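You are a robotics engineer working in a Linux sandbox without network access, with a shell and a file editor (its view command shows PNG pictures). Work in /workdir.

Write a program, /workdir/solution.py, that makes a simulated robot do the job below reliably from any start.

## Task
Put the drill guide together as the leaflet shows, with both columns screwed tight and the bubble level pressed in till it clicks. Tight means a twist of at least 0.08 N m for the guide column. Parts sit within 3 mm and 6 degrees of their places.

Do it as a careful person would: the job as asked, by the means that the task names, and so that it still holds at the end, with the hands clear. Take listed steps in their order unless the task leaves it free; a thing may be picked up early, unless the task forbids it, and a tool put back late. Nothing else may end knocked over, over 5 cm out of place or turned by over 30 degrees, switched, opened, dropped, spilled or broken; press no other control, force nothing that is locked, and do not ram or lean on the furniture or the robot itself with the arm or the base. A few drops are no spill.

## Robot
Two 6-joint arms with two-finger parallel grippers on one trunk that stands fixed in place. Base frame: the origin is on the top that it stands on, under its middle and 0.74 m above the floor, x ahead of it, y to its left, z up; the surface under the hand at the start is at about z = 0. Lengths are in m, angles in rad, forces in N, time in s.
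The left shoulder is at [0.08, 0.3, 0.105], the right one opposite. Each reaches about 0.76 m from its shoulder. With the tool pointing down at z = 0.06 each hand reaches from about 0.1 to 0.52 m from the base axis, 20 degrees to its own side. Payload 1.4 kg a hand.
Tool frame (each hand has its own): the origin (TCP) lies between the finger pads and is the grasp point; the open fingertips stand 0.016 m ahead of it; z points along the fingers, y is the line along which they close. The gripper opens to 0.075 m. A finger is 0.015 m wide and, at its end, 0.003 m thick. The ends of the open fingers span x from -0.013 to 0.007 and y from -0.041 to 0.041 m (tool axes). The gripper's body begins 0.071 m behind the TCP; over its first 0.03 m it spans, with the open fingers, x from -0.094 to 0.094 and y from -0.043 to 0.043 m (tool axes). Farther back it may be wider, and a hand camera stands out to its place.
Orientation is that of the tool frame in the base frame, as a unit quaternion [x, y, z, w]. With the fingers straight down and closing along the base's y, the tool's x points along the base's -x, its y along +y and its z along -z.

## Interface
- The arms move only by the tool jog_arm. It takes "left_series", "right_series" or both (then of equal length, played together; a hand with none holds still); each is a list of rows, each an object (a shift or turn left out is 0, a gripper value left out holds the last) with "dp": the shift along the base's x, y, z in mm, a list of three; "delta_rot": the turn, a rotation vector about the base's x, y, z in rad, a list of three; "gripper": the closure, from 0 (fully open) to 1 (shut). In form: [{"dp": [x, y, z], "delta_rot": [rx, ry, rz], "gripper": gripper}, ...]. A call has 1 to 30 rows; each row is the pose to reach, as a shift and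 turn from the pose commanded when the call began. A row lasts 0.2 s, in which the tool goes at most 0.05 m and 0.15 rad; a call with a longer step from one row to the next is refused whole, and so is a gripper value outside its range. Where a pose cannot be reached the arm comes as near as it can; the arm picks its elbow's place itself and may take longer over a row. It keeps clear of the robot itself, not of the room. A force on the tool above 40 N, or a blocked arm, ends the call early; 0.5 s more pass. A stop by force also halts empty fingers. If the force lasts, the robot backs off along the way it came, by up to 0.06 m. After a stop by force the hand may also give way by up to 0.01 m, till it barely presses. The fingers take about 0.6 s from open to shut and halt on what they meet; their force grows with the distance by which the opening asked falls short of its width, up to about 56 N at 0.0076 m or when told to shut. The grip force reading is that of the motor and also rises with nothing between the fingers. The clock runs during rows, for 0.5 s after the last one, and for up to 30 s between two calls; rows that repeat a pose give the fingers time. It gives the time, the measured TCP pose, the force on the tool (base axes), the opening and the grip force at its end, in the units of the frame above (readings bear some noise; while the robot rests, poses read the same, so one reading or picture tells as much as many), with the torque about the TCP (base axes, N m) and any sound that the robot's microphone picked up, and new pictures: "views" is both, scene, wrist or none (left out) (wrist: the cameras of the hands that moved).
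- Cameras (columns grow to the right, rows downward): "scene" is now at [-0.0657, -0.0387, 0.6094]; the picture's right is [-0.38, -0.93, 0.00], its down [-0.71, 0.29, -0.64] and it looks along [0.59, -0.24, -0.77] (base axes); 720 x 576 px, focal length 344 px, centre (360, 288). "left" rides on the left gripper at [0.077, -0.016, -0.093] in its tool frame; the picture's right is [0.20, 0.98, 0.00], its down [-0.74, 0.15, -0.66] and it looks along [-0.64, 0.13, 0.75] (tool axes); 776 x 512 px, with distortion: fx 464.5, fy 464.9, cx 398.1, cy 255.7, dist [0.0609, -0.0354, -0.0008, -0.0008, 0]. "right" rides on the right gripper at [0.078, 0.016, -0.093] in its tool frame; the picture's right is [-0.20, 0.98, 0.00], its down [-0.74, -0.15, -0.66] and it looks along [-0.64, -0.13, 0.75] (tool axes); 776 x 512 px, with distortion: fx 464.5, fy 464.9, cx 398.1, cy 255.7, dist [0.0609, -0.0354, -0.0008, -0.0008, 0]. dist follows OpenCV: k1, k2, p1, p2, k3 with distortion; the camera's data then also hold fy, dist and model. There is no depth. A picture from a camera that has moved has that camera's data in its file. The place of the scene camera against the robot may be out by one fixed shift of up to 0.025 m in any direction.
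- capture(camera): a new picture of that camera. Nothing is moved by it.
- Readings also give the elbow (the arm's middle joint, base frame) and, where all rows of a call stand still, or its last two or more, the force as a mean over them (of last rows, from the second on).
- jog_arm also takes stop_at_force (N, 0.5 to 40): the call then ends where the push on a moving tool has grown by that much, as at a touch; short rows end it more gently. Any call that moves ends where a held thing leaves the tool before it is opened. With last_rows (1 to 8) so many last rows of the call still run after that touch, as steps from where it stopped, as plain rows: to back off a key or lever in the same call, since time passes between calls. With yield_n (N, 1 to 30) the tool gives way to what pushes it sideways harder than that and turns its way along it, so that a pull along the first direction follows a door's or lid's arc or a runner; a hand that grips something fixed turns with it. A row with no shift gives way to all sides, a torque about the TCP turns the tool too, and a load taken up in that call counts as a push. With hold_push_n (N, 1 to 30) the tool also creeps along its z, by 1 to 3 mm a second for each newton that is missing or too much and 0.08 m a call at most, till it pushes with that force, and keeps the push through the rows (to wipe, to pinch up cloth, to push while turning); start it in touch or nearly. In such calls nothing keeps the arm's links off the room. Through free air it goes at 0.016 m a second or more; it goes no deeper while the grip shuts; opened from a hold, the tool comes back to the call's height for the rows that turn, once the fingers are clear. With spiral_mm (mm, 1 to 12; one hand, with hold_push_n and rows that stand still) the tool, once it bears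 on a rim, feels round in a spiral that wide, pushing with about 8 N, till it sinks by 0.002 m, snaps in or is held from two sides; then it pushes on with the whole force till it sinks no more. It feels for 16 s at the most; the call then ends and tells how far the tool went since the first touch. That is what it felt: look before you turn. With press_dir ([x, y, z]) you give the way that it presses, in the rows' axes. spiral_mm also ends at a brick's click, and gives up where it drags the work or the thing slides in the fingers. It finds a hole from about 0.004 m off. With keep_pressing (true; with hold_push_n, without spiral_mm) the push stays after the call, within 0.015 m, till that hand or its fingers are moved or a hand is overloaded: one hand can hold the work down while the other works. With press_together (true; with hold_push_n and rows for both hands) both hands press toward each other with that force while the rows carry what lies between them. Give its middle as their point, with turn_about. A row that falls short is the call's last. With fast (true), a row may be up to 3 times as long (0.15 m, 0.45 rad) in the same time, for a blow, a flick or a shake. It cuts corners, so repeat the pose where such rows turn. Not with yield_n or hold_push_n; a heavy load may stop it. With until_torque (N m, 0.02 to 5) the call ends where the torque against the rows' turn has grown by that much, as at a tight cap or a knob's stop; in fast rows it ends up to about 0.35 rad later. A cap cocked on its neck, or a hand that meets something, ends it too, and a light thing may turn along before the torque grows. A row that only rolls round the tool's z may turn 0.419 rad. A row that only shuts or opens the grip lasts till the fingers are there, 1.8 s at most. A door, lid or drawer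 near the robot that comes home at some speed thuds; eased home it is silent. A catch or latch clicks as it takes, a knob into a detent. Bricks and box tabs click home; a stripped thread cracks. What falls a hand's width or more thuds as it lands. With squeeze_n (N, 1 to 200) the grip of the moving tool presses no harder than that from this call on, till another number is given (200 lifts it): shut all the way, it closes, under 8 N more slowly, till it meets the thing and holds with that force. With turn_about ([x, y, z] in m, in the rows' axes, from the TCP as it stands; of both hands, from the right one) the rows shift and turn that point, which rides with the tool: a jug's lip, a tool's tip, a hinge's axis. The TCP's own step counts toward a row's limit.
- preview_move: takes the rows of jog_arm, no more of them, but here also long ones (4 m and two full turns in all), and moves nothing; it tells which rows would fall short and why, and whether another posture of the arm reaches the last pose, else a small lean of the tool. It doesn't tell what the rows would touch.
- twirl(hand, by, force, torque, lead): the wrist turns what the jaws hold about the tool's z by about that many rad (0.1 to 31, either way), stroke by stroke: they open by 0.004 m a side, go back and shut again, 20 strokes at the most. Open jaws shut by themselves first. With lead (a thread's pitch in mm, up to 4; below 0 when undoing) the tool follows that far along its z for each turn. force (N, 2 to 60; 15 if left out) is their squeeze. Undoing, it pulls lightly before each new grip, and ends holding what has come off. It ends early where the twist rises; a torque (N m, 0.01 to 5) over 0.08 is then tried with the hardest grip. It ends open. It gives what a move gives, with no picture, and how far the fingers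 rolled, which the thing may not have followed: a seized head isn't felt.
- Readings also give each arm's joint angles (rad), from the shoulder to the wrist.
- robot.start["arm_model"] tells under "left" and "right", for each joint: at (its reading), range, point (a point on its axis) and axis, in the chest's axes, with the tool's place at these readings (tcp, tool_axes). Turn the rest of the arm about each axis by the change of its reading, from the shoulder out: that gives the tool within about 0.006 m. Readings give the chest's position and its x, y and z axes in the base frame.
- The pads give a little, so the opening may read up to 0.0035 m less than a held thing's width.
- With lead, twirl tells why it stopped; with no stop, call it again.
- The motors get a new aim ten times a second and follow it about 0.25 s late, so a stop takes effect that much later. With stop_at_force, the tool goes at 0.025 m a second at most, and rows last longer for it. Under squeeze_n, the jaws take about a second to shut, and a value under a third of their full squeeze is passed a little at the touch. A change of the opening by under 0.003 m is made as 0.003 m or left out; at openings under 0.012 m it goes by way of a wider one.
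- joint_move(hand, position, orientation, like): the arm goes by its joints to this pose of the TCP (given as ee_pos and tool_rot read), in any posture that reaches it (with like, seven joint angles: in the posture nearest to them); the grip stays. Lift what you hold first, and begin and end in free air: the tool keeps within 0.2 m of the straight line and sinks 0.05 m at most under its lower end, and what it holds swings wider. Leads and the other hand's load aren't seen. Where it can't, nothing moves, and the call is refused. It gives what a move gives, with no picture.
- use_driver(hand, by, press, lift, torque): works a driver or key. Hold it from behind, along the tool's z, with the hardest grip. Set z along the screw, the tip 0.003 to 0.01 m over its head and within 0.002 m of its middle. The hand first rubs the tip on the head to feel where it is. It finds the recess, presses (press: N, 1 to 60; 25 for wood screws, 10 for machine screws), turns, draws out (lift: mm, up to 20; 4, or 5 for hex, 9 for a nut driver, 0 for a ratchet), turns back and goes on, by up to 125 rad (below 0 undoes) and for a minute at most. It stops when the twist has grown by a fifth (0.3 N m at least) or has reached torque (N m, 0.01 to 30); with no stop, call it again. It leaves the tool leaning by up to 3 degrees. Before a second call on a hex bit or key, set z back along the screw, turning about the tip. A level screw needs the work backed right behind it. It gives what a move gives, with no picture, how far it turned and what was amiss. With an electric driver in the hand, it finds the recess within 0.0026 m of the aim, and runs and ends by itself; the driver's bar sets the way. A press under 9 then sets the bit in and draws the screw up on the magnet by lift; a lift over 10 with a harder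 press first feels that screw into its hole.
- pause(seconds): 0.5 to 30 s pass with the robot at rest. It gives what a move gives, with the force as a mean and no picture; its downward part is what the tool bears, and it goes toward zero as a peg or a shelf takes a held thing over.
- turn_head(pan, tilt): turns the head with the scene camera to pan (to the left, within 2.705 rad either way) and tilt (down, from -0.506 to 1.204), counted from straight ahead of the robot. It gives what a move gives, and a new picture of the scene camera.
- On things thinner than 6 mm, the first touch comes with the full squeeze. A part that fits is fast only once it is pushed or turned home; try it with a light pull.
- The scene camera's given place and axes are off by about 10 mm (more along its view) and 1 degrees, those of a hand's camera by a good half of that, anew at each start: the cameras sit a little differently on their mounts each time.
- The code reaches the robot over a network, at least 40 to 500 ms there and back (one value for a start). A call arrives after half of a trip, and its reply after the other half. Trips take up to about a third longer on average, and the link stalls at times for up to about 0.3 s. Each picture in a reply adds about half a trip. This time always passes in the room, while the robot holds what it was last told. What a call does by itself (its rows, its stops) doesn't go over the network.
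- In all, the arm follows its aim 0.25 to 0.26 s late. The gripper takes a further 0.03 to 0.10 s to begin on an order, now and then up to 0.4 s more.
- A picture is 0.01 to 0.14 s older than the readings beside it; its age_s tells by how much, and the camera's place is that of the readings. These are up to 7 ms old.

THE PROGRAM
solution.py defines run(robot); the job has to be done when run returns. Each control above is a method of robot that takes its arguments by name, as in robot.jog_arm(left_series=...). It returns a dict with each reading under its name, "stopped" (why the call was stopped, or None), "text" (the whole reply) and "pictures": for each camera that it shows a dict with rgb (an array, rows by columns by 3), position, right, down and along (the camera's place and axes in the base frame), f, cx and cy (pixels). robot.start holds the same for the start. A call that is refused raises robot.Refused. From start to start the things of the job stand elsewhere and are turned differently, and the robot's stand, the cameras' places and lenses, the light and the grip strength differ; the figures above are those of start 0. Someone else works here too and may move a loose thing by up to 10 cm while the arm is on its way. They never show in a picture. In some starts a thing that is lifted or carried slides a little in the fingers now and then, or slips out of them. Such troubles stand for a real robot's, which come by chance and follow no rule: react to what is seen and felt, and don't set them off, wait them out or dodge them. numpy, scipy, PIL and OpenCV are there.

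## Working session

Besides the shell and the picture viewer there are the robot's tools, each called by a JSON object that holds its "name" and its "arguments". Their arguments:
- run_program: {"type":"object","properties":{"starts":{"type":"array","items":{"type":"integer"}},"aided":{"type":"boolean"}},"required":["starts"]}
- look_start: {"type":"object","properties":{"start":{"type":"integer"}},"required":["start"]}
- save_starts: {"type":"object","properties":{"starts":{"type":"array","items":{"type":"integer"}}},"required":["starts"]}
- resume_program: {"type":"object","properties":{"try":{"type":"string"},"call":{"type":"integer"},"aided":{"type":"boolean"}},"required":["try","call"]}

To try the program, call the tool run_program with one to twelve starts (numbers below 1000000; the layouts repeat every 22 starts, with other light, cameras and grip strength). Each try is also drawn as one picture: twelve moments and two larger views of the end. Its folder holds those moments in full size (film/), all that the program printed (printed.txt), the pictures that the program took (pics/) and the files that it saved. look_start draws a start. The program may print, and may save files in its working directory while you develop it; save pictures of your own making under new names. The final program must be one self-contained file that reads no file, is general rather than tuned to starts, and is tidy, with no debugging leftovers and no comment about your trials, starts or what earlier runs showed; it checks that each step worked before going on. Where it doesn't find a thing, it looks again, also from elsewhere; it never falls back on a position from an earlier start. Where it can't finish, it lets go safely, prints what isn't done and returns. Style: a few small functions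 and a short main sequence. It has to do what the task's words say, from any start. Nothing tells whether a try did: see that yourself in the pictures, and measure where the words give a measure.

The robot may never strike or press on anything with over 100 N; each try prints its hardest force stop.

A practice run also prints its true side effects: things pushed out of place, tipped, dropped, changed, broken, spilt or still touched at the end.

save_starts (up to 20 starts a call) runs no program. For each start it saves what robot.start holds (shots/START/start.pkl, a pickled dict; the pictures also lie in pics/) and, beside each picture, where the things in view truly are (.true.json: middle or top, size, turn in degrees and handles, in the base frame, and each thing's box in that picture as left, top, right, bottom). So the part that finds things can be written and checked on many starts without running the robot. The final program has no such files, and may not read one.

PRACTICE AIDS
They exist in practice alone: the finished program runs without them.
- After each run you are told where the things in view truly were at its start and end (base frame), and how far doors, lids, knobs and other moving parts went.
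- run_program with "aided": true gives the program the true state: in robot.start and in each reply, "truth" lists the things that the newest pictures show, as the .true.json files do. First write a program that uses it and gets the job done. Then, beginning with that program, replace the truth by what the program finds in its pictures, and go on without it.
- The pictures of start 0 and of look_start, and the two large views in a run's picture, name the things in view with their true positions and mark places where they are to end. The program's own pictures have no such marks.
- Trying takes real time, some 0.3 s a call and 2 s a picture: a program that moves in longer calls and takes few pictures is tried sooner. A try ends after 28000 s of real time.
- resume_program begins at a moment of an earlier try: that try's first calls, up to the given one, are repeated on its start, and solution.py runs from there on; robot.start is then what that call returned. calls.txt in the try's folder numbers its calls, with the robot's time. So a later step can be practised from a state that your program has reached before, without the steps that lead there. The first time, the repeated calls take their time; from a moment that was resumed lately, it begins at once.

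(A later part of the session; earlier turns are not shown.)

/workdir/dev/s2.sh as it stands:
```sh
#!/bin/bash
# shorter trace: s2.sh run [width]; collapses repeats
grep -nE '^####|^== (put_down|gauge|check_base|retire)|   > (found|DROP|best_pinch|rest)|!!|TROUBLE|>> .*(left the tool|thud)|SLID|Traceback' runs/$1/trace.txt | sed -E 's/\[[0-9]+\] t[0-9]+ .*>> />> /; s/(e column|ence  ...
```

```bash
cd /workdir; cat src/g_find.py src/h_grasp.py
```

```text
# ---------------------------------------------------------------- finding things

# Tool poses from which the board is first looked at: place, azimuth, lean.
SURVEY = (((0.41, -0.13, 0.12), 80, 10), ((0.35, -0.18, 0.12), 85, 5), ((0.26, -0.20, 0.12), 85, 5))
# Points on and round the board (mm) at which a search looks, each along an azimuth.
SWEEP = ((0, -80, 80), (-190, -60, 80), (190, -70, 60), (190, 70, 60), (0, 100, 80), (-190, 80, 80),
         (-130, -160, 10), (120, -160, 10), (-290, 0, 100), (300, -20, 20))
REACH = 0.66


def grid(middle, span, step):
    ticks = np.arange(-int(span / step), int(span / step) + 1) * step
    return middle + np.stack(np.meshgrid(ticks, ticks, [0.0]), -1).reshape(-1, 3)


def locate(cell, mover, turns):
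    """Finds the base in a new picture and moves the mover, itself or the board, to match."""
    arm, base = cell.arm, cell.kit.base
    view = arm.picture()
    stances = [upright(0, 0, 0, heading(base.world) + turn * DEG) for turn in range(-turns, turns + 1, 4)]
    ahead = carry(arm.tool.world, (-0.04, 0, 0.1))
    found = view.scan(base, stances, grid(np.r_[ahead[:2], BOARD_TOP * MM], 0.2, 5 * MM), 5 * MM)[0][1]
    mover.attach(mover.parent, found @ inverse(base.world) @ mover.world)
    view.fit([base], {arm.tool: doubt(4, 4, 4, 4), mover: doubt(0, 3, 10, 0)}, WIDE + FINE, [])
    arm.learn(sure=False)
    return view.shows([base], 0.5, 60)


def calibrate(arm):
    """Fits the camera's mount to the outline of the fingers; tells whether it fits."""
    shifts = 9 * MM * (np.indices((3, 3, 3)).reshape(3, -1).T - 1)
    return arm.picture().refit([arm.fingers], arm.camera, doubt(0.5, 0.5, 6, 6), shifts, [], 50, 0.8)


def survey(cell):
    """Finds the camera's mount by the fingers and the board by the base, and looks along the board."""
    arm, board = cell.arm, cell.kit.board
    poses = [pose(place, aim(azimuth * DEG, lean * DEG)) for place, azimuth, lean in SURVEY]
    arm.move(pose((0.40, -0.22, 0.13), aim(60 * DEG, 10 * DEG)))
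    for tool in poses:
        arm.move(tool)
        board.local = np.eye(4)
        if calibrate(arm) and locate(cell, board, 12):
            break
    else:
        raise Trouble("the base was not found")
    for tool in poses:
        cell.travel(tool)


def glance(cell, point, azimuth=80):
    """Looks at the point, about along the azimuth, from a free pose that shows it beyond the fingertips."""
    options, camera = [], cell.arm.camera.local[:3, 3]
    for turn in (0, 20, -20, 45, -45, 70, -70):
        for height, lean in ((0.12, 0), (0.13, 10), (0.15, 20), (0.18, 30), (0.22, 40)):
            turned = aim((azimuth + turn) * DEG, lean * DEG)
            sight = turned @ (-0.42, 0, 0.91)
            distance = (point[2] - height - turned[2] @ camera) / sight[2]
            tool = pose(point - distance * sight - turned @ camera, turned)
            ease = min(1, cell.arm.leeway([tool]) / 0.15, cell.kit.clearance([tool], cell.spheres(), [cell.held])[0] / 0.025)
            if ease > 0.3:
                options.append((ease - abs(turn) / 150 - lean / 100 - 10 * max(0, 0.2 - distance), tool))
    if not options:
        raise Trouble("there is no place to look from")
    view = cell.travel(max(options, key=first)[1])
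    view.keep(cell.known())
    return view


def check_base(cell):
    """Makes sure of where the base is, as it or the whole board may have been moved."""
    kit = cell.kit
    for azimuth in (80, 40, 100):
        view = glance(cell, kit.base.middle, azimuth)
        if view.shows([kit.base], 0.55, 40):
            return
        locate(cell, kit.base if view.shows([kit.board], 0.6) else kit.board, 60)
    raise Trouble("the base was not found")


def flipped(part, frame):
    return frame @ pose(part.size[1] * UP, rotation((np.pi, 0, 0)))


def stances(part):
    """The ways in which the part can stand, lie or lean, with its middle over the origin."""
    radius, height = part.size
    if part.name == "carriage":
        return [upright(0, 0, 0, yaw * DEG) for yaw in range(-90, 90, 5)]
    turns = np.arange(0, np.pi * (1 if part.name in ("pin", "spring", "column") else 2), min(0.4, 12 * MM / height))
    frames = [np.eye(4), flipped(part, np.eye(4))]
    for slope in np.array([0, 1, -1]) * np.arcsin(min(0.7, 45 * MM / height)):
        middle = (radius * np.cos(slope) + height / 2 * abs(np.sin(slope))) * UP
        frames += [pose(middle, lying(turn) @ rotation((0, slope, 0))) @ pose(-height / 2 * UP) for turn in turns]
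    return frames


def alike(one, other):
    distance, angle = apart(one, other)
    return distance < 20 * MM and angle < 15 * DEG


def candidates(cell, part, view, middle, span, count):
    """Resting poses round the middle that the view suggests for the part."""
    spots = grid(middle, span, 3 * MM)
    spots = spots[carry(inverse(cell.kit.board.world), spots)[:, 1] < (LEAFLET_FOOT + 15) * MM]
    spots = spots[np.linalg.norm((spots - cell.arm.linkage.points[0])[:, :2], axis=1) < REACH]
    spots[:, 2] = cell.kit.floor(spots)
    chosen = []
    for _, frame in view.scan(part, stances(part), spots, 3 * MM):
        if len(chosen) < count and not any(alike(frame, other) for other in chosen):
            chosen += [frame] * int(cell.kit.hover(part, frame) < 12 * MM)
    return chosen


def match(cell, part, start, views):
    """Fits the part to the views from a pose; gives how well they bear it out, from 0 to 1, and the pose."""
    pivot = Body("pivot", None, pose(carry(start, part.size[1] / 2 * UP)))
    part.attach(pivot, start)
    views[0].fit([part], {pivot: doubt(8, 6, 6, 6)}, WIDE[len(views) < 2:] + FINE, cell.known(), views[1:])
    part.attach(cell.kit.board)
    counts, shares = np.array([view.tally([part]) for view in views]).T
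    contrasts = [view.scan(part, [pose(-part.middle) @ part.world], part.middle[None], 2 * MM) for view in views]
    contrast = np.mean([found[0][0] if found else 0 for found in contrasts])
    skin = carry(part.world, part.skin())
    buried = (cell.kit.floor(skin) - skin[:, 2] > 4 * MM).mean() * (part.world[2, 2] < 0.97)
    floating = np.clip(cell.kit.hover(part, part.world) / MM - 8, 0, 20) / 60
    return (counts @ shares / (counts.sum() + 10) + contrast) / 2 - buried - floating, part.world


def polish(cell, part, starts, views):
    """The best match from any of the starts, tried also along the part's axis and with its ends swapped."""
    best = max((match(cell, part, start, views) for start in starts), key=first)
    if part.name == "carriage":
        return best
    starts = [best[1] @ pose(share * part.size[1] * UP) for share in (0, 0.08, -0.08, 0.16, -0.16, 0.3, -0.3)]
    best = max((match(cell, part, start, views) for start in starts), key=first)
    ends = []
    for start in (best[1], flipped(part, best[1])):
        score, frame = match(cell, part, start, views)
        ends.append((sum(view.merit([part]) for view in views) + 3 * frame[2, 2], score, frame))
    return max(ends, key=first)[1:]


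def standard(part, frame):
    """The same rest with the axes that the grasps expect: x downward, and of two like ends the handier as the top."""
    if part.name == "carriage":
        return frame @ upright(0, 0, 0, np.pi * (abs(heading(frame) - 0.2) > np.pi / 2))
    if part.name in ("pin", "spring") and frame[:3, 2] @ (0.3, -0.6, 1) < 0:
        frame = flipped(part, frame)
    return frame @ upright(0, 0, 0, np.arctan2(-frame[2, 1], -frame[2, 0]))


def odds(cell, part, found, tried):
    """A match's score, less if it is far from where the part last was for sure or where it was sought in vain."""
    score, frame = found
    distance = np.linalg.norm((carry(frame, part.size[1] / 2 * UP) - cell.last_sure)[:2])
    missed = any(alike(frame, other) for other in cell.misses)
    return score - max(0, distance - 0.1) / 2 - 0.1 * missed - 0.2 * sum(alike(frame, other) for other in tried)


def face_on(cell, part):
    """Looks at the nearer end of a rod, which tells its top from its foot."""
    near, far = sorted(carry(part.world, np.outer((0, part.size[1]), UP)), key=lambda end: end @ (0.5, 0.8, -1))
    return glance(cell, near, np.clip(np.arctan2(*(far - near)[1::-1]) / DEG, 0, 110))


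def search(cell, part, guesses, point, azimuth, tried):
    """Looks round the point and, if something there is like the part, at that from two sides; gives its odds and pose."""
    view = glance(cell, point, azimuth)
    matches = [match(cell, part, start, [view]) for start in guesses + candidates(cell, part, view, point, 0.2, 8)]
    found = max(matches, key=lambda option: odds(cell, part, option, tried))
    if odds(cell, part, found, []) < 0.4:
        return 0.0, found[1]
    tried.append(found[1])
    part.attach(cell.kit.board, found[1])
    views = [glance(cell, part.middle, side) for side in (20, 90)]
    starts = [start for view in views for start in candidates(cell, part, view, part.middle, 0.04, 4)]
    found = polish(cell, part, [found[1]] + guesses + starts, views)
    if part.name == "column" and found[0] > 0.45:
        part.attach(cell.kit.board, found[1])
        found = polish(cell, part, [found[1]], views + [face_on(cell, part)])
    return odds(cell, part, found, []), found[1]


def find(cell, part, guesses):
    """Looks for the part where it was last and then all round the board, till two views bear it out."""
    board, below = cell.kit.board, cell.last_sure * (1, 1, 0) + 0.025 * UP
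    points = [(carry(board.world, (x * MM, y * MM, 0.02)), azimuth) for x, y, azimuth in SWEEP]
    points = [(below, 80)] + sorted(points, key=lambda point: np.linalg.norm(point[0] - below))
    best, tried = (0.0, guesses[0]), []
    for point, azimuth in points:
        with suppress(Trouble):
            best = max(best, search(cell, part, guesses, point, azimuth, tried), key=first)
        part.attach(board, standard(part, best[1]))
        if best[0] > 0.62:
            break
    if best[0] < 0.45:
        raise Trouble(f"the {part.name} was not found")
    cell.lost, part.stray = None, True


# ---------------------------------------------------------------- choosing grasps

# In mm, degrees and N: the point gripped on the part, its place ahead of the tool's origin, the leans of the tool that
# suit, the part's width, the squeeze, the lift that frees it from its packing, where it is gripped when it lies, and
# the azimuths from which the fingers meet its flats.
ALL_ROUND = range(-180, 180, 10)
Grip = namedtuple("Grip", "point depth leans width force lift sides azimuths", defaults=[ALL_ROUND])
GRIPS = {"bushing": Grip((0, 0, 23.5), 9, (5, 12, 20), 25, 30, 25, (24, 20)),
         "pin": Grip((0, 0, 33), 6, (15, 20, 25), 12, 30, 30, (31, 21, 11)),
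         "level": Grip((0, 0, 13), 10, (20, 25), 18, 30, 20, (11, 6)),
         "column": Grip((0, 0, 72.5), 15, (22, 26, 30), 16, 35, 25, (65, 45, 85, 105)),
         "spring": Grip((0, 0, 54), 6, (45, 50), 23, 20, 25, (45, 60, 30, 15)),
         "carriage": Grip((-36, 0, 17), 6, (32, 36), 38, 55, 20, (-36, 0, 36), (0,)),
         "spindle": Grip((0, 0, 110), 7, (62, 58, 55), 18, 40, 64, (110, 77), (40,))}

# A place in the base's frame, in mm: where, the height of the part's foot as it enters, as it is let go and at home,
# and the part's axes there if they matter.
Seat = namedtuple("Seat", "at mouth rest home turn", defaults=[None])
ASIDE = Seat((85, -105), 0, 0, 0, np.eye(3))
FREE_SPOTS = ((-40, -122, 0), (-60, -122, 0), (-42, -30, PLATE_TOP))
HOVER = 18
BACK = np.array([0.65, 0.0, -0.76])


def hold(grip, azimuth, lean):
    """The tool's pose in the frame of the part that it grips."""
    return pose(np.array(grip.point) * MM, aim(azimuth * DEG, lean * DEG)) @ pose((MM, 0, -grip.depth * MM))


def backed(tool, distance):
    """The tool's pose drawn back along its camera's line of sight, always rising a little."""
    return pose(np.maximum(tool[:3, :3] @ BACK, (-1, -1, 0.15)) * distance * MM) @ tool


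def raised(tool, distance):
    return pose(distance * MM * UP) @ tool


def opening(part):
    return (GRIPS[part.name].width + (12 if part.stray else 17)) * MM


def seated(cell, seat, height):
    return cell.kit.base.world @ pose(np.array([*seat.at, height]) * MM, np.eye(3) if seat.turn is None else seat.turn)


def unspun(grasp):
    """The turn of a rod about its own axis that makes the fingers point towards its x."""
    return rotation(-np.arctan2(grasp[1, 2], grasp[0, 2]) * UP)


def side_grips(part):
    """The grips on a part that lies; on a rod the fingertips end just short of its far side."""
    grip = GRIPS[part.name]
    if part.name == "carriage":
        return [grip._replace(point=(along, 0, 17), azimuths=(0, 180)) for along in grip.sides]
    return [grip._replace(point=(0, 0, along), depth=17.5 - grip.width / 2, leans=(55, 52, 58, 62, 68), lift=30,
                          force=grip.force + 15 * (part.name == "column")) for along in grip.sides]


def approaches(cell, part, grip, lean):
    """The ways in to the grip and up again, each with its ease; a stray part is come at from above if it is low enough."""
    tall = part.name == "column" and abs(part.world[2, 2]) > 0.7
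    options, back = [], raised if part.stray and not tall else backed
    for azimuth in ALL_ROUND if part.stray and part.name != "carriage" else grip.azimuths:
        tool = part.world @ hold(grip, azimuth, lean)
        if tool[2, 2] < -0.4 and abs(tool[2, 1]) < 0.55:
            way = [back(tool, 45), back(tool, 22), tool, raised(tool, grip.lift)]
            turn = np.arctan2(-tool[0, 1], tool[1, 1]) / DEG
            odd = abs(turn - 75) / (1500 if part.stray else 500) + abs(tool[2, 1]) / 2
            options.append((cell.ease(way, opening(part), [part]) - odd, way))
    return options


def best_turn(cell, part, grasp, seat):
    """How well the grasp suits at the seat, and the seat turned so that the hand has most room."""
    axis = seated(cell, seat, 100)[None, :3, 3]
    around = [body for body in cell.kit.bodies if body is part or body.name == "column" and body.distance(axis) < 0]
    options = []
    for azimuth in range(-30, 121, 10) if seat.turn is None else [75]:
        turned = seat._replace(turn=rotation(azimuth * DEG * UP) @ unspun(grasp)) if seat.turn is None else seat
        above, down = (seated(cell, turned, height) @ grasp for height in (seat.mouth + HOVER, seat.rest))
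        ease = cell.ease([above, down, backed(down, 25), backed(down, 50)], opening(part), around)
        options.append((ease - abs(azimuth - 75) / 200, turned))
    return max(options, key=first)


def best_rest(cell, part, grasp):
    """How well the grasp suits for putting the part on a free spot, best upright or else lying the handy way, and that seat."""
    if part.name == "carriage":
        return max((best_turn(cell, part, grasp, ASIDE._replace(turn=rotation(turn * UP))) for turn in (0, np.pi)), key=first)
    radius, height = np.array(part.size) / MM
    balance, skin = max(height / 2, GRIPS[part.name].sides[0]), np.pad(part.skin(), ((0, 0), (0, 1)))
    rests = [(lying(turn * DEG), radius, 1.2 + 2 * cell.laid_out + abs(turn + 65) / 100) for turn in range(-245, 115, 15)]
    rests += [(rotation(turn * DEG * UP), 0, abs(turn - 75) / 400) for turn in range(-180, 180, 15) if part.name != "spindle"]
    options = []
    for x, y, floor in FREE_SPOTS[:2 + (height < 30)]:
        for turn, rise, cost in rests:
            seat = Seat(np.array([x, y]) - balance * turn[:2, 2], *[floor + rise] * 3, turn @ unspun(grasp))
            down = seated(cell, seat, seat.rest) @ grasp
            if down[2, 2] < -0.4 and cell.kit.clearance([seated(cell, seat, seat.rest + 4)], skin, [part])[0] > 3 * MM:
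                ease = cell.ease([raised(down, HOVER), down, backed(down, 25), backed(down, 50)], opening(part), [part])
                options.append((min(3 * ease, 1) - cost - 5 * (ease < -0.2), seat))
    return max(options, key=first, default=(-99, None))


def choose(cell, part, options, least):
    """The easiest option that the robot can take, varied after misses: its grip, and its way in as poses in the part's frame."""
    variety = 0.1 * len(cell.misses)
    for ease, grip, way in sorted(options, key=lambda option: cell.dice.normal(-option[0], variety)):
        if ease > least and cell.arm.clears_body(way):
            return grip, inverse(part.world) @ way[:3]
    return None


def best_grasp(cell, part, seat):
    """The grip and way in that suit best both where the part is and at its seat, if there are any."""
    options, sideways = [], part.stray and part.name in ("spring", "spindle")
    for order, grip in enumerate([GRIPS[part.name]] + side_grips(part) * int(sideways)):
        for rank, lean in enumerate(grip.leans):
            ways = [(ease, way) for ease, way in approaches(cell, part, grip, lean) if ease > -0.3]
            there = best_turn(cell, part, hold(grip, 0, lean), seat)[0] if ways else 0
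            options += [(min(here, there) + 0.2 * here - 0.05 * order - 0.08 * rank, grip, way) for here, way in ways]
    return choose(cell, part, options, 0 if part.stray and part.name != "carriage" else -0.3)


def best_pinch(cell, part):
    """The grip and way in that suit best for moving the part to a free spot."""
    options = []
    for order, grip in enumerate(side_grips(part)):
        for lean in np.outer((1, -1), (10, 25, 40, 47, 55, 70, 90, 110, 125, 145)).ravel():
            here, way = max(approaches(cell, part, grip, lean), key=first, default=(-9, None))
            if here > -0.9:
                there = best_rest(cell, part, inverse(part.world) @ way[2])[0]
                options.append((min(2 * here, 1) + there - 0.1 * order - abs(abs(lean) - 90) / 500, grip, way))
    choice = choose(cell, part, options, -4.5)
    if not choice:
        raise Trouble(f"the hand has no room at the {part.name}")
    return choice
```

```bash
cd /workdir; cat src/i_steps.py src/z_main.py
```

```text
# ---------------------------------------------------------------- taking and fitting parts

NUDGES = ((0, 0), (0, 0), (0, 1.3), (0, -1.3), (1.3, 0), (-1.3, 0), (0, 2.5), (0, -2.5))
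THREAD_TURNS, PITCH = 4, 1.5


def holds(cell, part):
    return abs(cell.arm.fingers.width / MM - GRIPS[part.name].width) < 4


def check_hold(cell, part):
    if not holds(cell, part):
        raise Trouble(f"the {part.name} is not in the hand")


def check_sight(view, part, share):
    if not view.shows([part], share):
        raise Trouble(f"the {part.name} is not where it should be")


def placing(cell, seat, height):
    """The tool's pose that puts the held part at that height on the seat's axis."""
    return seated(cell, seat, height) @ inverse(cell.in_hand())


def foot(cell, part):
    """Where the part's foot is in the base's frame, in mm."""
    return carry(inverse(cell.kit.base.world), part.world[:3, 3]) / MM


def pick(cell, part, grip, way):
    """Closes in on the part by sight, grips it and lifts it free."""
    arm, share = cell.arm, 0.25 if part.stray else 0.4
    cell.wanted = part
    arm.open(opening(part))
    check_sight(cell.travel(part.world @ way[0]), part, share)
    for step in way[1:]:
        arm.move(part.world @ step, stride=0.012, stop_at_force=25)
        if apart(arm.tool.world, part.world @ step)[0] > 5 * MM:
            raise Trouble(f"the hand was held up on its way to the {part.name}")
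        check_sight(cell.look(), part, share)
    arm.grip(grip.force)
    check_hold(cell, part)
    cell.look(doubts={part: doubt(1, 1, 1, 0.3)})
    cell.taken_from, cell.misses, cell.snags = part.world, [], 0
    cell.clasp(part, np.array(grip.point) * MM, way[-1][:3, 1])
    arm.shift(grip.lift * MM * UP, stride=0.012)
    check_hold(cell, part)


def aloft(cell, part, view):
    """Whether the held part hangs free; a column that the picture does not bear out may have slid to the ground."""
    skin = carry(part.world, part.skin())
    return (skin[:, 2] - cell.kit.floor(skin)).min() > 5 * MM and (part.name != "column" or view.shows([part], 0.5))


def lift(cell, part, height):
    """Raises the part straight up till it is free, and on to that height as far as there is reach and room."""
    arm = cell.arm
    for _ in range(3):
        rise = 0
        while cell.kit.tangled(part, raised(part.world, rise - 6)):
            rise += 5
        while rise < height - foot(cell, part)[2]:
            higher = [raised(arm.tool.world, rise + 10)]
            if arm.leeway(higher) < 0.12 or cell.kit.clearance(higher, cell.spheres(), [part])[0] < 3 * MM:
                break
            rise += 10
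        if not arm.shift(rise * MM * UP, stride=0.012):
            break
        check_hold(cell, part)
        expected = foot(cell, part)[2]
        if not aloft(cell, part, cell.look(wide=True)):
            break
        if foot(cell, part)[2] > expected - 6:
            return
    raise Trouble(f"the {part.name} did not come up")


def centre(cell, part, seat, height):
    """Brings the part's foot over the seat at that height."""
    for share in (1, 0.7, 0.7, 0.7, 0.7, 0.7):
        cell.arm.move(between(cell.arm.tool.world, placing(cell, seat, height), share), stride=0.008)
        check_hold(cell, part)
        cell.look()
        if np.linalg.norm(foot(cell, part)[:2] - seat.at) < 0.6:
            return


def lower(cell, part, seat):
    """Lowers the part till it is down or held up; gives how far the hand trails its command, in mm."""
    height, lag = foot(cell, part)[2], 0
    while height > seat.rest + 0.7 and lag < 6:
        step = 8 - lag if height > seat.mouth - 4 else 20
        target = max(height - step, seat.rest - 1.5)
        free = cell.arm.move(placing(cell, seat, target), stride=0.004, stop_at_force=12)
        check_hold(cell, part)
        cell.look()
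        height = foot(cell, part)[2]
        lag = max(0, lag + height - target) if free else 6
    return lag


def gauge(cell, column, seat):
    """Stands the column on the plate beside its stud, which tells how far below the fingers its foot is."""
    beside = seat._replace(at=np.add(seat.at, (0, -18)), mouth=0, rest=0)
    centre(cell, column, beside, foot(cell, column)[2])
    lag = lower(cell, column, beside)
    slide = (foot(cell, column)[2] - PLATE_TOP) * MM
    column.attach(cell.pads, pose(-slide * UP) @ column.world)
    cell.arm.shift((lag + 18) * MM * UP, stride=0.006)
    cell.look()


def carry_over(cell, part, seat):
    """Carries the part to above the seat; gives the seat, turned to suit the grasp."""
    hover = seat.mouth + HOVER + 10 * (part.name == "column")
    if np.linalg.norm(foot(cell, part)[:2] - seat.at) < 4 and part.world[2, 2] > 0.99:
        return best_turn(cell, part, inverse(cell.in_hand()), seat)[1]
    lift(cell, part, hover)
    seat = best_turn(cell, part, inverse(cell.in_hand()), seat)[1]
    if part.name == "spindle" and seat.mouth > 100:
        before = [backed(placing(cell, seat, seat.mouth - 40), distance) for distance in (110, 90, 70, 50)]
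        cell.travel(max(before, key=lambda tool: min(cell.arm.leeway([tool]), 0.1)))
    view = cell.travel(placing(cell, seat, hover))
    if view.tally([cell.kit.base])[0] > 40 and not view.shows([cell.kit.base], 0.4):
        check_base(cell)
        cell.travel(placing(cell, seat, hover))
    return seat


def insert(cell, part, seat):
    """Lowers the part into its seat; where it catches, it is lifted and tried a little to one side."""
    height, entered = seat.mouth, 0
    for count, nudge in enumerate(NUDGES):
        nudged = seat._replace(at=np.add(seat.at, nudge))
        centre(cell, part, nudged, height + 3)
        lag = lower(cell, part, nudged)
        height = foot(cell, part)[2]
        entered += height < seat.mouth - 8
        if height < seat.rest + 2 or entered > 2:
            return True
        cell.arm.shift((lag + (10 if entered else HOVER)) * MM * UP, stride=0.006)
        cell.look(wide=not entered)
        if part.name == "column" and count == 0:
            gauge(cell, part, seat)
        height = height if entered else max(seat.mouth, min(height, foot(cell, part)[2] - HOVER))
    return False


def withdraw(cell, part, loose):
    """Backs the open hand away and looks at the part."""
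    for distance in (25, 25):
        cell.arm.move(backed(cell.arm.tool.world, distance), stride=0.012)
        view = cell.look(doubts={part: loose})
    return view


def let_go(cell, part, parent, frame, loose):
    cell.arm.open(opening(part))
    part.attach(parent, frame)
    cell.held, cell.last_sure = None, part.middle
    return withdraw(cell, part, loose)


def leave_seated(cell, part, seat):
    """Lets go of the part and makes sure that it is seen to be at home."""
    view = let_go(cell, part, cell.kit.base, seated(cell, seat, seat.home), doubt(0.3, 0.3, 0.1, 0.5))
    plain = part.name in ("bushing", "pin", "column")
    if not plain and not view.shows([part], 0.8):
        higher = np.outer(np.arange(4, seat.mouth - seat.home + 4, 4), MM * UP)
        view.refit([part], part, doubt(1, 0.3, 0.3, 2), higher, cell.known(), 20)
    check_sight(view, part, 0.8 if plain else 0.55)
    if not at_home(cell, part, seat):
        raise Trouble(f"the {part.name} is not all the way down")


def put_down(cell, part):
    """Puts the held part on a free spot."""
    ease, seat = best_rest(cell, part, inverse(cell.in_hand()))
    if ease < -12:
        raise Trouble(f"there is no room to put the {part.name} down")
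    seat = carry_over(cell, part, seat)
    centre(cell, part, seat, seat.rest + 6)
    lower(cell, part, seat)
    part.stray, cell.laid_out = True, abs(part.world[2, 2]) < 0.5
    check_sight(let_go(cell, part, cell.kit.board, standard(part, part.world), doubt(3, 2, 2, 1)), part, 0.5)


def at_home(cell, part, seat):
    return part.world[2, 2] > np.cos(5 * DEG) and np.abs(foot(cell, part) - (*seat.at, seat.home)).max() < 2.5


def touch_down(cell):
    """Lowers the hand till what it holds bears on something."""
    arm = cell.arm
    for _ in range(20):
        room = cell.kit.clearance([arm.tool.world], hand_spheres(arm.fingers.width), [cell.held])[0]
        if room < 5 * MM or not arm.shift(-min(room, 0.02) * UP, stride=0.004, stop_at_force=8):
            return


def recover(cell, part, seat):
    """Gets back to a known state, in which the part is seen in the hand or has been put down or found again."""
    if cell.held and holds(cell, part):
        cell.snags += 1
        if cell.snags < 3 and aloft(cell, part, cell.look(wide=True)):
            return put_down(cell, part) if cell.snags == 2 else None
        touch_down(cell)
    if cell.held:
        cell.last_sure = part.middle
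    elif part.stray:
        cell.misses.append(part.world)
    last, cell.held, cell.lost, cell.laid_out = part.world, None, part, False
    part.attach(cell.kit.board)
    cell.arm.open(opening(part))
    ways = [[back(cell.arm.tool.world, distance) for distance in (15, 40)] for back in (backed, raised)]
    ease, way = max(((cell.ease(way, opening(part), [part]), way) for way in ways), key=first)
    if ease > -1:
        cell.arm.move(way[-1], stride=0.012)
    fallen = pose(cell.kit.floor(last[None, :3, 3])[0] * UP + last[:3, 3] * (1, 1, 0), last[:3, :3])
    part.attach(cell.kit.board, fallen)
    cell.arm.open(0.06)
    find(cell, part, [fallen, last, cell.taken_from, seated(cell, seat, seat.home)])
    if not cell.look().shows([cell.kit.base], 0.55):
        check_base(cell)


def attempt(cell, part, seat):
    """Takes the part to its seat or, if it lies awkwardly, lays it out anew; tells whether it is seated."""
    if not cell.held:
        if at_home(cell, part, seat):
            part.attach(cell.kit.base, seated(cell, seat, seat.home))
            return True
        choice = best_grasp(cell, part, seat)
        pick(cell, part, *(choice or best_pinch(cell, part)))
        if not choice:
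            put_down(cell, part)
            return False
    turned = carry_over(cell, part, seat)
    if not insert(cell, part, turned):
        put_down(cell, part)
        raise Trouble(f"the {part.name} would not go in")
    leave_seated(cell, part, turned)
    return True


def bring(cell, part, seat):
    """Puts the part in its seat; if it gets lost on the way it is looked for and taken again."""
    cell.taken_from, cell.last_sure, cell.misses, cell.laid_out = part.world, part.middle, [], False
    troubled, lost = False, 0
    for _ in range(12):
        try:
            if troubled:
                recover(cell, part, seat)
            troubled = False
            if attempt(cell, part, seat):
                return
        except Trouble:
            troubled, lost = True, lost + (cell.lost is part)
            if lost == 2 or len(cell.misses) > 3:
                raise
    raise Trouble(f"the {part.name} could not be put in its place")


def set_aside(cell, carriage):
    """Moves the carriage to where the hand can take it once the columns stand."""
    bring(cell, carriage, ASIDE)
    carriage.attach(cell.kit.board)


def fit_level(cell, level):
    """Stands the level in its recess and presses it with the shut fingertips till it clicks."""
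    arm, seat = cell.arm, Seat(RECESS, PLATE_TOP, 28, 25.5)
    bring(cell, level, seat)

    def above(height):
        return pose(seated(cell, seat, seat.home + 15.4 + height)[:3, 3], aim(75 * DEG, 0)) @ pose((0, 0, -15.5 * MM))

    arm.open(0.003)
    cell.travel(above(17))
    for _ in range(3):
        arm.move(above(6), stride=0.008)
        cell.look()
        arm.move(above(2), stride=0.008)
        for _ in range(10):
            if arm.clicks or not arm.jog([{"dp": [0, 0, -3]}] * 2):
                break
        arm.move(above(22))
        if arm.clicks:
            level.attach(cell.kit.base, seated(cell, seat, 24.4))
            return
    raise Trouble("the level did not click")


def gripping(column, azimuth):
    return pose(column.world[:3, 3]) @ hold(GRIPS["column"], azimuth, 28)


def stroke(cell, column, force, sweep, **options):
    """Swings the open hand back round the column, grips and turns it clockwise; gives the turn made in degrees."""
    arm = cell.arm

    def azimuth():
        return np.arctan2(*arm.tool.world[1::-1, 2]) / DEG

    def swing(end):
        return [gripping(column, step) for step in np.linspace(azimuth(), end, 2 + int(abs(end - azimuth()) / 6.5))[1:]]

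    arm.move(*swing(80))
    cell.look()
    arm.move(gripping(column, 80), stride=0.008)
    arm.grip(force)
    check_hold(cell, column)
    arm.move(*swing(80 - sweep), **options)
    turned = 80 - azimuth()
    arm.open(0.03)
    return turned


def fit_column(cell, column, at):
    """Runs the column down its stud with a light grip, then tightens it till the twist stops it twice running."""
    bring(cell, column, Seat(at, STUD_TOP, 36, 36))
    cell.travel(backed(gripping(column, 80), 40))
    for _ in range(4 * THREAD_TURNS):
        stroke(cell, column, 15, 90)
        column.local = column.local @ pose(-PITCH / 4 * MM * UP)
    stops = 0
    for _ in range(24):
        stops = stops + 1 if stroke(cell, column, 38, 45, until_torque=0.14) < 20 else 0
        if stops == 2:
            break
    view = withdraw(cell, column, doubt(0, 0, 0, 1))
    if stops < 2 or not view.shows([column], 0.5) or foot(cell, column)[2] > PLATE_TOP + 3:
        raise Trouble("the column is not tight")


# ---------------------------------------------------------------- the job

def steps(cell):
    """The leaflet's steps in order, each with its name, its function and that function's arguments."""
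    parts = cell.kit.parts
    (bushing,), (level,), (carriage,), (spindle,) = (parts[name] for name in ("bushing", "level", "carriage", "spindle"))
    return [("finding the kit", survey),
            ("bushing", bring, bushing, Seat((0, 0), PLATE_TOP, 17.5, 15)),
            *[("fence pin", bring, pin, Seat(at, PLATE_TOP, 16, 16)) for pin, at in zip(parts["pin"], PIN_HOLES)],
            ("bubble level", fit_level, level),
            ("setting the carriage aside", set_aside, carriage),
            *[("column", fit_column, column, at) for column, at in zip(parts["column"], STUDS)],
            *[("spring", bring, spring, Seat(at, 180, 42, PLATE_TOP)) for spring, at in zip(parts["spring"], STUDS)],
            ("carriage", bring, carriage, Seat((0, 0), 180, 100, 100, np.eye(3))),
            ("spindle", bring, spindle, Seat((0, 0), 124, 33, 33))]


def retire(cell):
    """Puts down whatever the hand holds and takes the hand clear of the work."""
    if cell.held and holds(cell, cell.held):
        try:
            put_down(cell, cell.held)
        except Trouble:
            if cell.held:
                touch_down(cell)
    cell.held = None
    cell.arm.open(0.05)
    cell.travel(pose((0.33, -0.26, 0.15), aim(50 * DEG, 25 * DEG)))


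def run(robot):
    cell = Cell(robot)
    left = steps(cell)
    try:
        while left:
            _, step, *arguments = left[0]
            step(cell, *arguments)
            left.pop(0)
    except (Trouble, robot.Refused) as trouble:
        print(f"Stopped because {trouble}. Not done:", ", ".join(step[0] for step in left))
    try:
        retire(cell)
    except (Trouble, robot.Refused) as trouble:
        print(f"The hand could not be taken clear because {trouble}.")
```

```bash
cd /workdir; cat dev/dbg.py dev/x1.py dev/x2.py dev/x7.py dev/x6.py dev/x5.py dev/fake.py; cat dev/s.sh; cat dev/vm.py
```

```text
# ======================= dev harness =======================
import pickle, os, time, sys
np.set_printoptions(linewidth=220,suppress=True,precision=2)
_kit=Kit.__init__
def _k(s): _kit(s); s.all=list(s.bodies)
Kit.__init__=_k
T0=time.time(); CAP=[5400]; LOG=[]; NPIC=[0]; OUT=[]
def say(*a):
    OUT.append(' '.join(str(x) for x in a))
def overlay(view,bodies,others=None,z=1):
    im=(255*(view.rgb[:,:,::-1].clip(0,255)/255.)**0.7).astype(np.uint8)
    if z!=1: im=cv2.resize(im,None,fx=z,fy=z,interpolation=cv2.INTER_CUBIC)
    for b in bodies:
        rows=view.outline(b,[o for o in (others or bodies) if o.blocks])
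        if not len(rows): continue
        px,n,_=view.pixels(b,rows); f,_,w=view.match(b,rows,2); e=np.abs(((f-px)*n).sum(1))
        for u,ok in zip(px,(e<1.2)&(w>.1)): cv2.circle(im,tuple(np.int32(np.round(((u+.5)*z-.5)*16))),14,(0,255,0) if ok else (0,0,255),-1,cv2.LINE_AA,4)
    return im[::-1,::-1].copy()
def fmt(T): return f"{np.round(T[:3,3]*1000,1)} r{np.round(rotvec(T[:3,:3])/DEG,1)}"
class Spy:
    def __init__(s,robot): s._r=robot; s.start=robot.start; s.Refused=robot.Refused; s.n=0
    def __getattr__(s,name):
        f=getattr(s._r,name)
        def call(**kw):
            if time.time()-T0>CAP[0]: raise RuntimeError('time cap')
            r=f(**kw); s.n+=1
            if name=='capture': NPIC[0]+=1; s.truth=r.get('truth'); return r
            if 'right_ee_pos' not in r: say(f'  [{s.n}] {name}',r['text']); return r
            extra=[l for l in r['text'].split('\n') if not l.startswith(('left_','right_','chest','head','time_s','right joints','stops so'))]
            rows=kw.get('right_series'); d=''
            if rows: d=f"n{len(rows)} dp{np.round(rows[-1].get('dp',[0,0,0]),1)} dr{np.round(np.array(rows[-1].get('delta_rot',[0,0,0]))/DEG,1)}"+(f" g{rows[-1]['gripper']:.2f}" if 'gripper' in rows[-1] else '')
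            o={k:(np.round(v,3) if not isinstance(v,str) else v) for k,v in kw.items() if k!='right_series'}
            say(f"  [{s.n}] t{r['time_s']:.0f} {name if name!='jog_arm' else ''}{d} {' '.join(f'{k}={v}' for k,v in o.items())} -> {np.round(np.array(r['right_ee_pos'])*1000,1)} F{np.array(r['right_wrist_force'])} M{np.array(r['right_moment'])} w{r['right_width']*1000:.1f} gf{r['right_finger_force']}",*(['>>']+extra if extra else []))
            return r
        return call
def record(view,arm,kit,tag,before=None):
    bodies=kit.bodies
    im=overlay(view,CELL[0].known()+[arm.fingers]); cv2.putText(im,f'{NPIC[0]} {tag}',(5,25),0,0.7,(0,255,255),2)
    cv2.imwrite(f'v{NPIC[0]:03d}.jpg',im,[cv2.IMWRITE_JPEG_QUALITY,85])
    LOG.append(dict(n=NPIC[0],tag=tag,before=before,after=state(arm,kit),read=arm.read,q=arm.angles,w=arm.fingers.width,linkage=dict(arm.linkage.__dict__),known=[kit.all.index(b) for b in CELL[0].known()],strays=[k for k,b in enumerate(kit.all) if b.stray],call=arm.robot.n,truth=getattr(arm.robot,'truth',None)))
    say(f"  pic{NPIC[0]} {tag} tcp{np.round(arm.tool.world[:3,3]*1000,1)} off{np.round(change(arm.read,arm.tool.world)[:3]*1000,1)} fix{np.round(change([x for x in before if x[0]=='tool'][0][2],arm.tool.world)[:3]*1000,1)} "+' '.join(f"{b.name[:4]}{c}/{h:.2f}" for b,(c,h) in view.support.items() if c>=10))
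def state(arm,kit):
    al=kit.all+[arm.tool,arm.camera,CELL[0].pads]
    return [(b.name,al.index(b.parent) if b.parent else None,b.local.copy()) for b in al]
def finish():
    open('trace.txt','w').write('\n'.join(OUT)+'\n'); pickle.dump(LOG,open('log.pkl','wb'))
TAG=['']; CELL=[None]
_look=Cell.look
def look(s,wide=False,doubts=(),tag=''):
    CELL[0]=s; b=state(s.arm,s.kit); g=s.grasp; v=_look(s,wide,doubts); record(v,s.arm,s.kit,tag or TAG[0],b)
    if s.held: say('     held',np.round(foot(s,s.held),1),'t',tilt(s.held.world),'SLID' if g is not s.grasp else '',tr(s.arm.robot,s.held.name))
    for p in doubts:
        if p is not s.held: say('     ',p.name,fmt(inverse(s.kit.base.world)@p.world),tr(s.arm.robot,p.name))
    return v
Cell.look=look
_refit=View.refit
def refit(v,b,m,*a):
    l=m.local; h=v.tally(b); r=_refit(v,b,m,*a)
    if r: say('     REFIT',m.name,np.round(change(l,m.local)/doubt(1,1,1,1),1),np.round(h,2),np.round(v.tally(b),2))
    return r
View.refit=refit
def tr(robot,*names):
    t=getattr(robot,'truth',None) or []
    if isinstance(t,dict): t=t.get('things',[])
    return ' | '.join(f"{x['name'][-8:]} {np.round(np.array(x['centre'])*1000,1)} y{x['yaw']} t{x.get('tilt')}" for x in t if any(' '+n in x['name'] for n in names))
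def tilt(T): return round(np.arccos(np.clip(T[2,2],-1,1))/DEG)
def axis(p,T): return f"mid{np.round(carry(T,p.size[1]/2*UP)*1000)} t{tilt(T)} dir{round(np.arctan2(T[1,2],T[0,2])/DEG) if p.name!='carriage' else round(heading(T)/DEG)}"
def _wrap(name):
    f=globals()[name]
    def g(*a,**k):
        t=time.process_time(); quiet=name in('best_grasp','best_pinch','best_turn','best_rest','polish')
        if not quiet: say('==',name,*[x.name if isinstance(x,Body) else np.round(x.at) for x in a[1:3] if isinstance(x,(Body,Seat))]); TAG[0]=name
        try: r=f(*a,**k)
        except Trouble as e:
            if not hasattr(e,'told'): say('   !!',name,e); e.told=1
            raise
        if name in('best_grasp','best_pinch'):
            if r is None: say('   >',name,'none')
            else: T=a[1].world@r[1][2]; say('   >',name,'at',r[0].point[2],'az',round(np.arctan2(-T[0,1],T[1,1])/DEG),'lean',round(np.arccos(-r[1][2][2,2])/DEG),'tool tilt',180-tilt(T),'cpu',round(time.process_time()-t,1))
        if name=='best_turn' and TAG[0] in('lift','carry_over'): say('      yaw',np.round(r[0],2),np.round(heading(pose(turn=r[1].turn))/DEG))
        if name=='best_rest' and TAG[0]=='put_down' and r[1]: say('   > rest',np.round(r[0],2),axis(a[1],seated(a[0],r[1],r[1].rest)))
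        if name=='polish': say('   > polish',np.round(r[0],2),axis(a[1],r[1]))
        if name=='find': say('   > found',axis(a[1],a[1].world),'TRUE',tr(a[0].arm.robot,a[1].name),'cpu',round(time.process_time()-t))
        return r
    globals()[name]=g
for _n in ('pick','lift','carry_over','insert','gauge','let_go','leave_seated','fit_level','fit_column','best_grasp','best_pinch','best_rest','best_turn','find','polish','put_down','recover','touch_down','check_base','retire'): _wrap(_n)
_route=Cell.route
def route(s,goal):
    t=time.process_time(); r=_route(s,goal); say('   route',[np.round(p[:3,3]*1000) for p in r],'cpu',round(time.process_time()-t,1)); return r
Cell.route=route
def restore(robot,no,run,pic):
    now=robot.start; st=pickle.load(open(f'/workdir/shots/{no}/start.pkl','rb')); robot.start=st
    c=Cell(robot); CELL[0]=c; e=[e for e in pickle.load(open(f'/workdir/runs/{run}/log.pkl','rb')) if e['n']<=pic][-1]
    al=c.kit.all+[c.arm.tool,c.arm.camera,c.pads]
    for b,(n,par,loc) in zip(al,e['after']):
        b.parent=al[par] if par is not None else None; b.local=loc
        if b.parent is c.pads: c.held=b
    c.grasp=c.pads.local.copy(); [setattr(c.kit.all[k],'stray',True) for k in e.get('strays',[])]; c.arm.linkage.__dict__.update(e['linkage'])
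    c.arm.take(now); NPIC[0]=pic
    return c
import traceback
SHARE=[0.0]; ONLY=[None]; RNG=[None]; DONE=set(); KEEP_ON=[False]
_carry=carry_over
def carry_over(c,part,seat):
    "practice fault: open the fingers on the way, once a step"
    key=(part,tuple(seat.at)); a=c.arm; rng=RNG[0]
    if TAG[0]=='pick' and key not in DONE and not part.stray:
        DONE.add(key)
        if rng.random()<SHARE[0] and (ONLY[0] is None or part.name in ONLY[0]):
            lift(c,part,min(seat.mouth+HOVER,rng.uniform(25,110)))
            if rng.random()<0.55: p=line(a.tool.world,pose(15*MM*UP)@a.tool.world,0.008)
            else:
                s=best_turn(c,part,inverse(c.in_hand()),seat)[1]
                p=line(a.tool.world,c.route(placing(c,s,s.mouth+HOVER))[0],0.025)[:int(rng.integers(1,4))]
            rows=a.rows(a.read,a.follow(p)[0]); rows=rows+[dict(rows[-1]) for _ in range(3)]; k=max(0,len(p)-2)
            rows[k]['gripper']=1-(GRIPS[part.name].width+14)/75; rows[k+2]['gripper']=1.0
            a.jog(rows); a.jog([{'gripper':1.0}]*3); say('   > DROP',axis(part,part.world),'w',round(a.fingers.width*1000,1))
            check_hold(c,part); raise Trouble('stopped')
    return _carry(c,part,seat)
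def job(c,left):
    for name,step,*args in left:
        say('#### step',name)
        try: step(c,*args)
        except Trouble as t:
            say('TROUBLE',t); print(name,':',t)
            if not KEEP_ON[0] or name in ('column','carriage','spring'): break
            try: retire(c)
            except Trouble as t: say('TROUBLE',t); break
            if c.lost: c.kit.bodies.remove(c.lost); c.lost=None
    try: retire(c)
    except Trouble as t: say('TROUBLE',t); print(t)
def start(robot): c=Cell(Spy(robot)); CELL[0]=c; return c,steps(c)
def run(robot):
    t0=time.time(); RNG[0]=np.random.default_rng(int(robot.start['pictures']['right']['rgb'].sum()))
    try: job(*start(robot))
    except Exception: say(traceback.format_exc()); print(traceback.format_exc()[-600:])
    finally: finish(); print('real',round(time.time()-t0),'cpu',round(time.process_time()),'pics',NPIC[0])
SHARE[0]=1.0; KEEP_ON[0]=True; CAP[0]=4800
def start(robot):
    c=Cell(Spy(robot)); CELL[0]=c; s=steps(c)
    return c,[s[0],s[2],s[3]]+[('col',bring,col,Seat(at,STUD_TOP,36,36)) for col,at in zip(c.kit.parts['column'],STUDS)]
SHARE[0]=0.5; KEEP_ON[0]=True; ONLY[0]=('column','spring','carriage','spindle')
SHARE[0]=1.0; KEEP_ON[0]=True
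def start(robot): c=Cell(Spy(robot)); CELL[0]=c; return c,steps(c)[:6]
# a cell without a robot, in the state of a logged picture
exec(open('/workdir/dev/env.py').read())
class Fake:
    class Refused(Exception): pass
    def __init__(s,no): s.start=load_start(no%22)
    def preview_move(s,**k): return {'text':''}
def fake(r,n,which='after'):
    e=[e for e in pickle.load(open(run_dir(r)+'/log.pkl','rb')) if e['n']<=n][-1]
    c=Cell(Fake(int(run_dir(r).split('start')[-1]))); al=c.kit.all+[c.arm.tool,c.arm.camera,c.pads]
    for b,(nm,par,loc) in zip(al,e[which]):
        b.parent=al[par] if par is not None else None; b.local=loc
        if b.parent is c.pads: c.held=b
    c.grasp=c.pads.local; c.arm.read,c.arm.angles=e['read'],e['q']; c.arm.fingers.adjust(e['w'])
    if 'linkage' in e: c.arm.linkage.__dict__.update(e['linkage']); c.kit.bodies=[c.kit.all[k] for k in e['known']] if 'strays' not in e else c.kit.bodies; c.lost=([b for k,b in enumerate(c.kit.all) if k not in e['known']]+[None])[0]; [setattr(c.kit.all[k],'stray',True) for k in e.get('strays',[])]
    c.arm.learn(False)
    fs=pics_of(r); c.arm.picture=lambda: View(load_pic(fs[n]),c.arm.camera,c.arm.fingers)
    return c,e
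#!/bin/bash
# short trace: s.sh run
grep -nE '^####|^== (recover|put_down|gauge|find|check_base|retire)|   >|!!|TROUBLE|>> .*(left the tool|thud|force)|SLID|Traceback' runs/$1/trace.txt | cut -c1-${2:-200}
import sys,cv2,numpy as np
# mont.py run out x0 y0 x1 y1 zoom n n n
run=sys.argv[1]; x0,y0,x1,y1=map(int,sys.argv[2:6]); z=float(sys.argv[6]); ims=[]
for n in sys.argv[7:]:
    im=cv2.imread(f'/workdir/runs/{run}/v{int(n):03d}.jpg')[y0:y1,x0:x1]; im=cv2.resize(im,None,fx=z,fy=z,interpolation=cv2.INTER_CUBIC)
    cv2.putText(im,n,(5,25),0,0.8,(0,255,255),2); ims.append(im)
c=max(1,1600//ims[0].shape[1])
while len(ims)%c and len(ims)>c: ims.append(ims[0]*0)
cv2.imwrite('/tmp/m.png',np.vstack([np.hstack(ims[i:i+c]) for i in range(0,len(ims),c)]))
```

```bash
cd /workdir; for s in 37 31; do echo "---- $s"; dev/s2.sh 028_start$s 190; done
```

```text
---- 37
1:#### step finding the kit
14:#### step fence pin
38: > DROP mid[ 320. -180. 91.] t1 dir28 w 0.0
54: > found mid[ 336. -176. 18.] t90 dir-151 TRUE [ 239. -206. 33.] y0.0 t0 | [ 334. -178. 18.] y-62.0 t90 cpu 14
58: > best_pinch at 31 az 29 lean 47 tool tilt 44 cpu 5.4
67: !! pick the hand was held up on its way to the pin
83: > found mid[ 336. -176. 18.] t90 dir-151 TRUE [ 239. -206. 33.] y0.0 t0 | [ 334. -178. 18.] y-62.0 t90 cpu 14
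87: > best_pinch at 31 az 29 lean 47 tool tilt 44 cpu 5.8
96: !! pick the hand was held up on its way to the pin
112: > found mid[ 336. -176. 18.] t90 dir-151 TRUE [ 239. -206. 33.] y0.0 t0 | [ 334. -178. 18.] y-62.0 t90 cpu 14
116: > best_pinch at 31 az 29 lean 55 tool tilt 35 cpu 7.3
130:== put_down pin
131: > rest -0.33 mid[ 346. -235. 33.] t0 dir-49
137: !! lift the pin did not come up
141: held [-50.3 -54.4 32.3] t 90 SLID [ 239. -206. 33.] y0.0 t0 | [ 332. -180. 45.] y-64.0 t91
160: > found mid[ 335. -176. 18.] t90 dir-151 TRUE [ 239. -206. 33.] y0.0 t0 | [ 333. -178. 18.] y-62.0 t90 cpu 16
164: > best_pinch at 31 az 29 lean 47 tool tilt 44 cpu 7.2
173: !! pick the hand was held up on its way to the pin
189: > found mid[ 335. -176. 18.] t90 dir-151 TRUE [ 239. -206. 33.] y0.0 t0 | [ 333. -178. 18.] y-62.0 t90 cpu 15
193: > best_pinch at 31 az 29 lean 47 tool tilt 44 cpu 5.1
202: !! pick the hand was held up on its way to the pin
218: > found mid[ 335. -176. 18.] t90 dir-151 TRUE [ 239. -206. 33.] y0.0 t0 | [ 333. -178. 18.] y-62.0 t90 cpu 13
222: > best_pinch at 31 az 29 lean 47 tool tilt 44 cpu 5.3
231: !! pick the hand was held up on its way to the pin
247: > found mid[ 335. -176. 18.] t90 dir-151 TRUE [ 239. -206. 33.] y0.0 t0 | [ 333. -178. 18.] y-62.0 t90 cpu 13
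251: > best_pinch at 31 az 29 lean 47 tool tilt 44 cpu 5.4
260: !! pick the hand was held up on its way to the pin
276: > found mid[ 335. -176. 18.] t90 dir-151 TRUE [ 239. -206. 33.] y0.0 t0 | [ 333. -178. 18.] y-62.0 t90 cpu 14
280: > best_pinch at 31 az 29 lean 47 tool tilt 44 cpu 6.1
289: !! pick the hand was held up on its way to the pin
290:TROUBLE the hand was held up on its way to the pin
291:== retire
296:#### step fence pin
318: > DROP mid[ 242. -206. 97.] t0 dir132 w 0.0
334: > found mid[ 241. -206. 33.] t4 dir48 TRUE [ 240. -206. 33.] y0.0 t0 | [ 333. -178. 18.] y-62.0 t90 cpu 17
356: held [-163.9 -93.1 49.9] t 4 SLID [ 239. -207. 83.] y2.0 t2 | [ 333. -178. 18.] y-62.0 t90
397:#### step col
422: > DROP mid[296. -97. 150.] t0 dir-155 w 1.0
468: > found mid[ 305. -146. 28.] t84 dir-66 TRUE [178. -79. 87.] y0.0 t0 | [ 303. -148. 27.] y113.0 t84 cpu 128
472: > best_pinch at 105 az -65 lean 55 tool tilt 29 cpu 8.8
487:== put_down column
488: > rest 1.0 mid[ 366. -233. 87.] t0 dir-65
571:#### step col
596: > DROP mid[242. -88. 151.] t1 dir-73 w 16.6
620: > found mid[223. 43. 8.] t90 dir34 TRUE [224. 42. 8.] y-57.0 t90 | [ 451. -115. 122.] y-120.0 t0 cpu 28
623: !! best_pinch the hand has no room at the column
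643: > found mid[224. 43. 8.] t90 dir34 TRUE [224. 42. 8.] y-57.0 t90 | [ 451. -115. 122.] y-120.0 t0 cpu 24
646: !! best_pinch the hand has no room at the column
666: > found mid[224. 43. 8.] t90 dir34 TRUE [224. 42. 8.] y-57.0 t90 | [ 451. -115. 122.] y-120.0 t0 cpu 23
669: !! best_pinch the hand has no room at the column
689: > found mid[224. 43. 5.] t91 dir-146 TRUE [224. 42. 8.] y-57.0 t90 | [ 451. -115. 122.] y-120.0 t0 cpu 28
692: !! best_pinch the hand has no room at the column
715: > found mid[223. 43. 8.] t90 dir34 TRUE [224. 42. 8.] y-57.0 t90 | [ 451. -115. 122.] y-120.0 t0 cpu 52
718: !! best_pinch the hand has no room at the column
719:TROUBLE the hand has no room at the column
720:== retire
725:== retire
---- 31
1:#### step finding the kit
14:#### step fence pin
38: > DROP mid[ 282. -208. 90.] t0 dir179 w 0.4
64: > found mid[ 283. -193. 33.] t4 dir145 TRUE [ 240. -197. 33.] y-1.0 t0 | [ 286. -198. 33.] y-1.0 t0 cpu 28
114:#### step fence pin
137: > DROP mid[ 235. -190. 98.] t0 dir-106 w 0.0
153: > found mid[ 236. -191. 33.] t4 dir151 TRUE [ 240. -198. 33.] y-1.0 t0 | [430. -73. 49.] y-11.0 t0 cpu 15
203:#### step col
227: >> stopped in row 5 (right hand): the held thing left the tool; the commanded pose is now the measured one
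229: > DROP mid[321. -99. 142.] t1 dir-88 w 0.0
283: > found mid[ 313. -143. 19.] t90 dir-60 TRUE [181. -69. 87.] y-1.0 t0 | [ 315. -147. 20.] y-147.0 t90 cpu 137
287: > best_pinch at 105 az -60 lean 55 tool tilt 35 cpu 7.1
295: !! pick the hand was held up on its way to the column
433: > found mid[ 313. -143. 19.] t90 dir-60 TRUE [181. -69. 87.] y-1.0 t0 | [ 315. -147. 20.] y-147.0 t90 cpu 378
435:== check_base
441: > best_pinch at 105 az -60 lean 55 tool tilt 35 cpu 4.8
451: !! pick the hand was held up on its way to the column
524: > found mid[ 313. -142. 19.] t90 dir-60 TRUE [181. -69. 87.] y-1.0 t0 | [ 315. -147. 20.] y-147.0 t90 cpu 211
528: > best_pinch at 105 az -60 lean 55 tool tilt 35 cpu 7.7
538: !! pick the hand was held up on its way to the column
679: > found mid[ 313. -142. 19.] t90 dir-60 TRUE [181. -69. 87.] y-1.0 t0 | [ 315. -147. 20.] y-147.0 t90 cpu 541
681:== check_base
687: > best_pinch at 105 az -60 lean 55 tool tilt 35 cpu 6.4
697: !! pick the hand was held up on its way to the column
839: > found mid[ 313. -143. 19.] t90 dir-60 TRUE [181. -69. 87.] y-1.0 t0 | [ 315. -147. 20.] y-147.0 t90 cpu 515
841:== check_base
847: > best_pinch at 105 az 121 lean 55 tool tilt 36 cpu 6.9
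856: !! pick the hand was held up on its way to the column
857:TROUBLE the hand was held up on its way to the column
858:== retire
863:#### step col
886: > DROP mid[182. -55. 169.] t1 dir-156 w 0.0
906: > found mid[182. -59. 85.] t0 dir-124 TRUE [181. -69. 87.] y0.0 t0 | [ 315. -147. 20.] y-147.0 t90 cpu 47
908:== check_base
960:== retire
```

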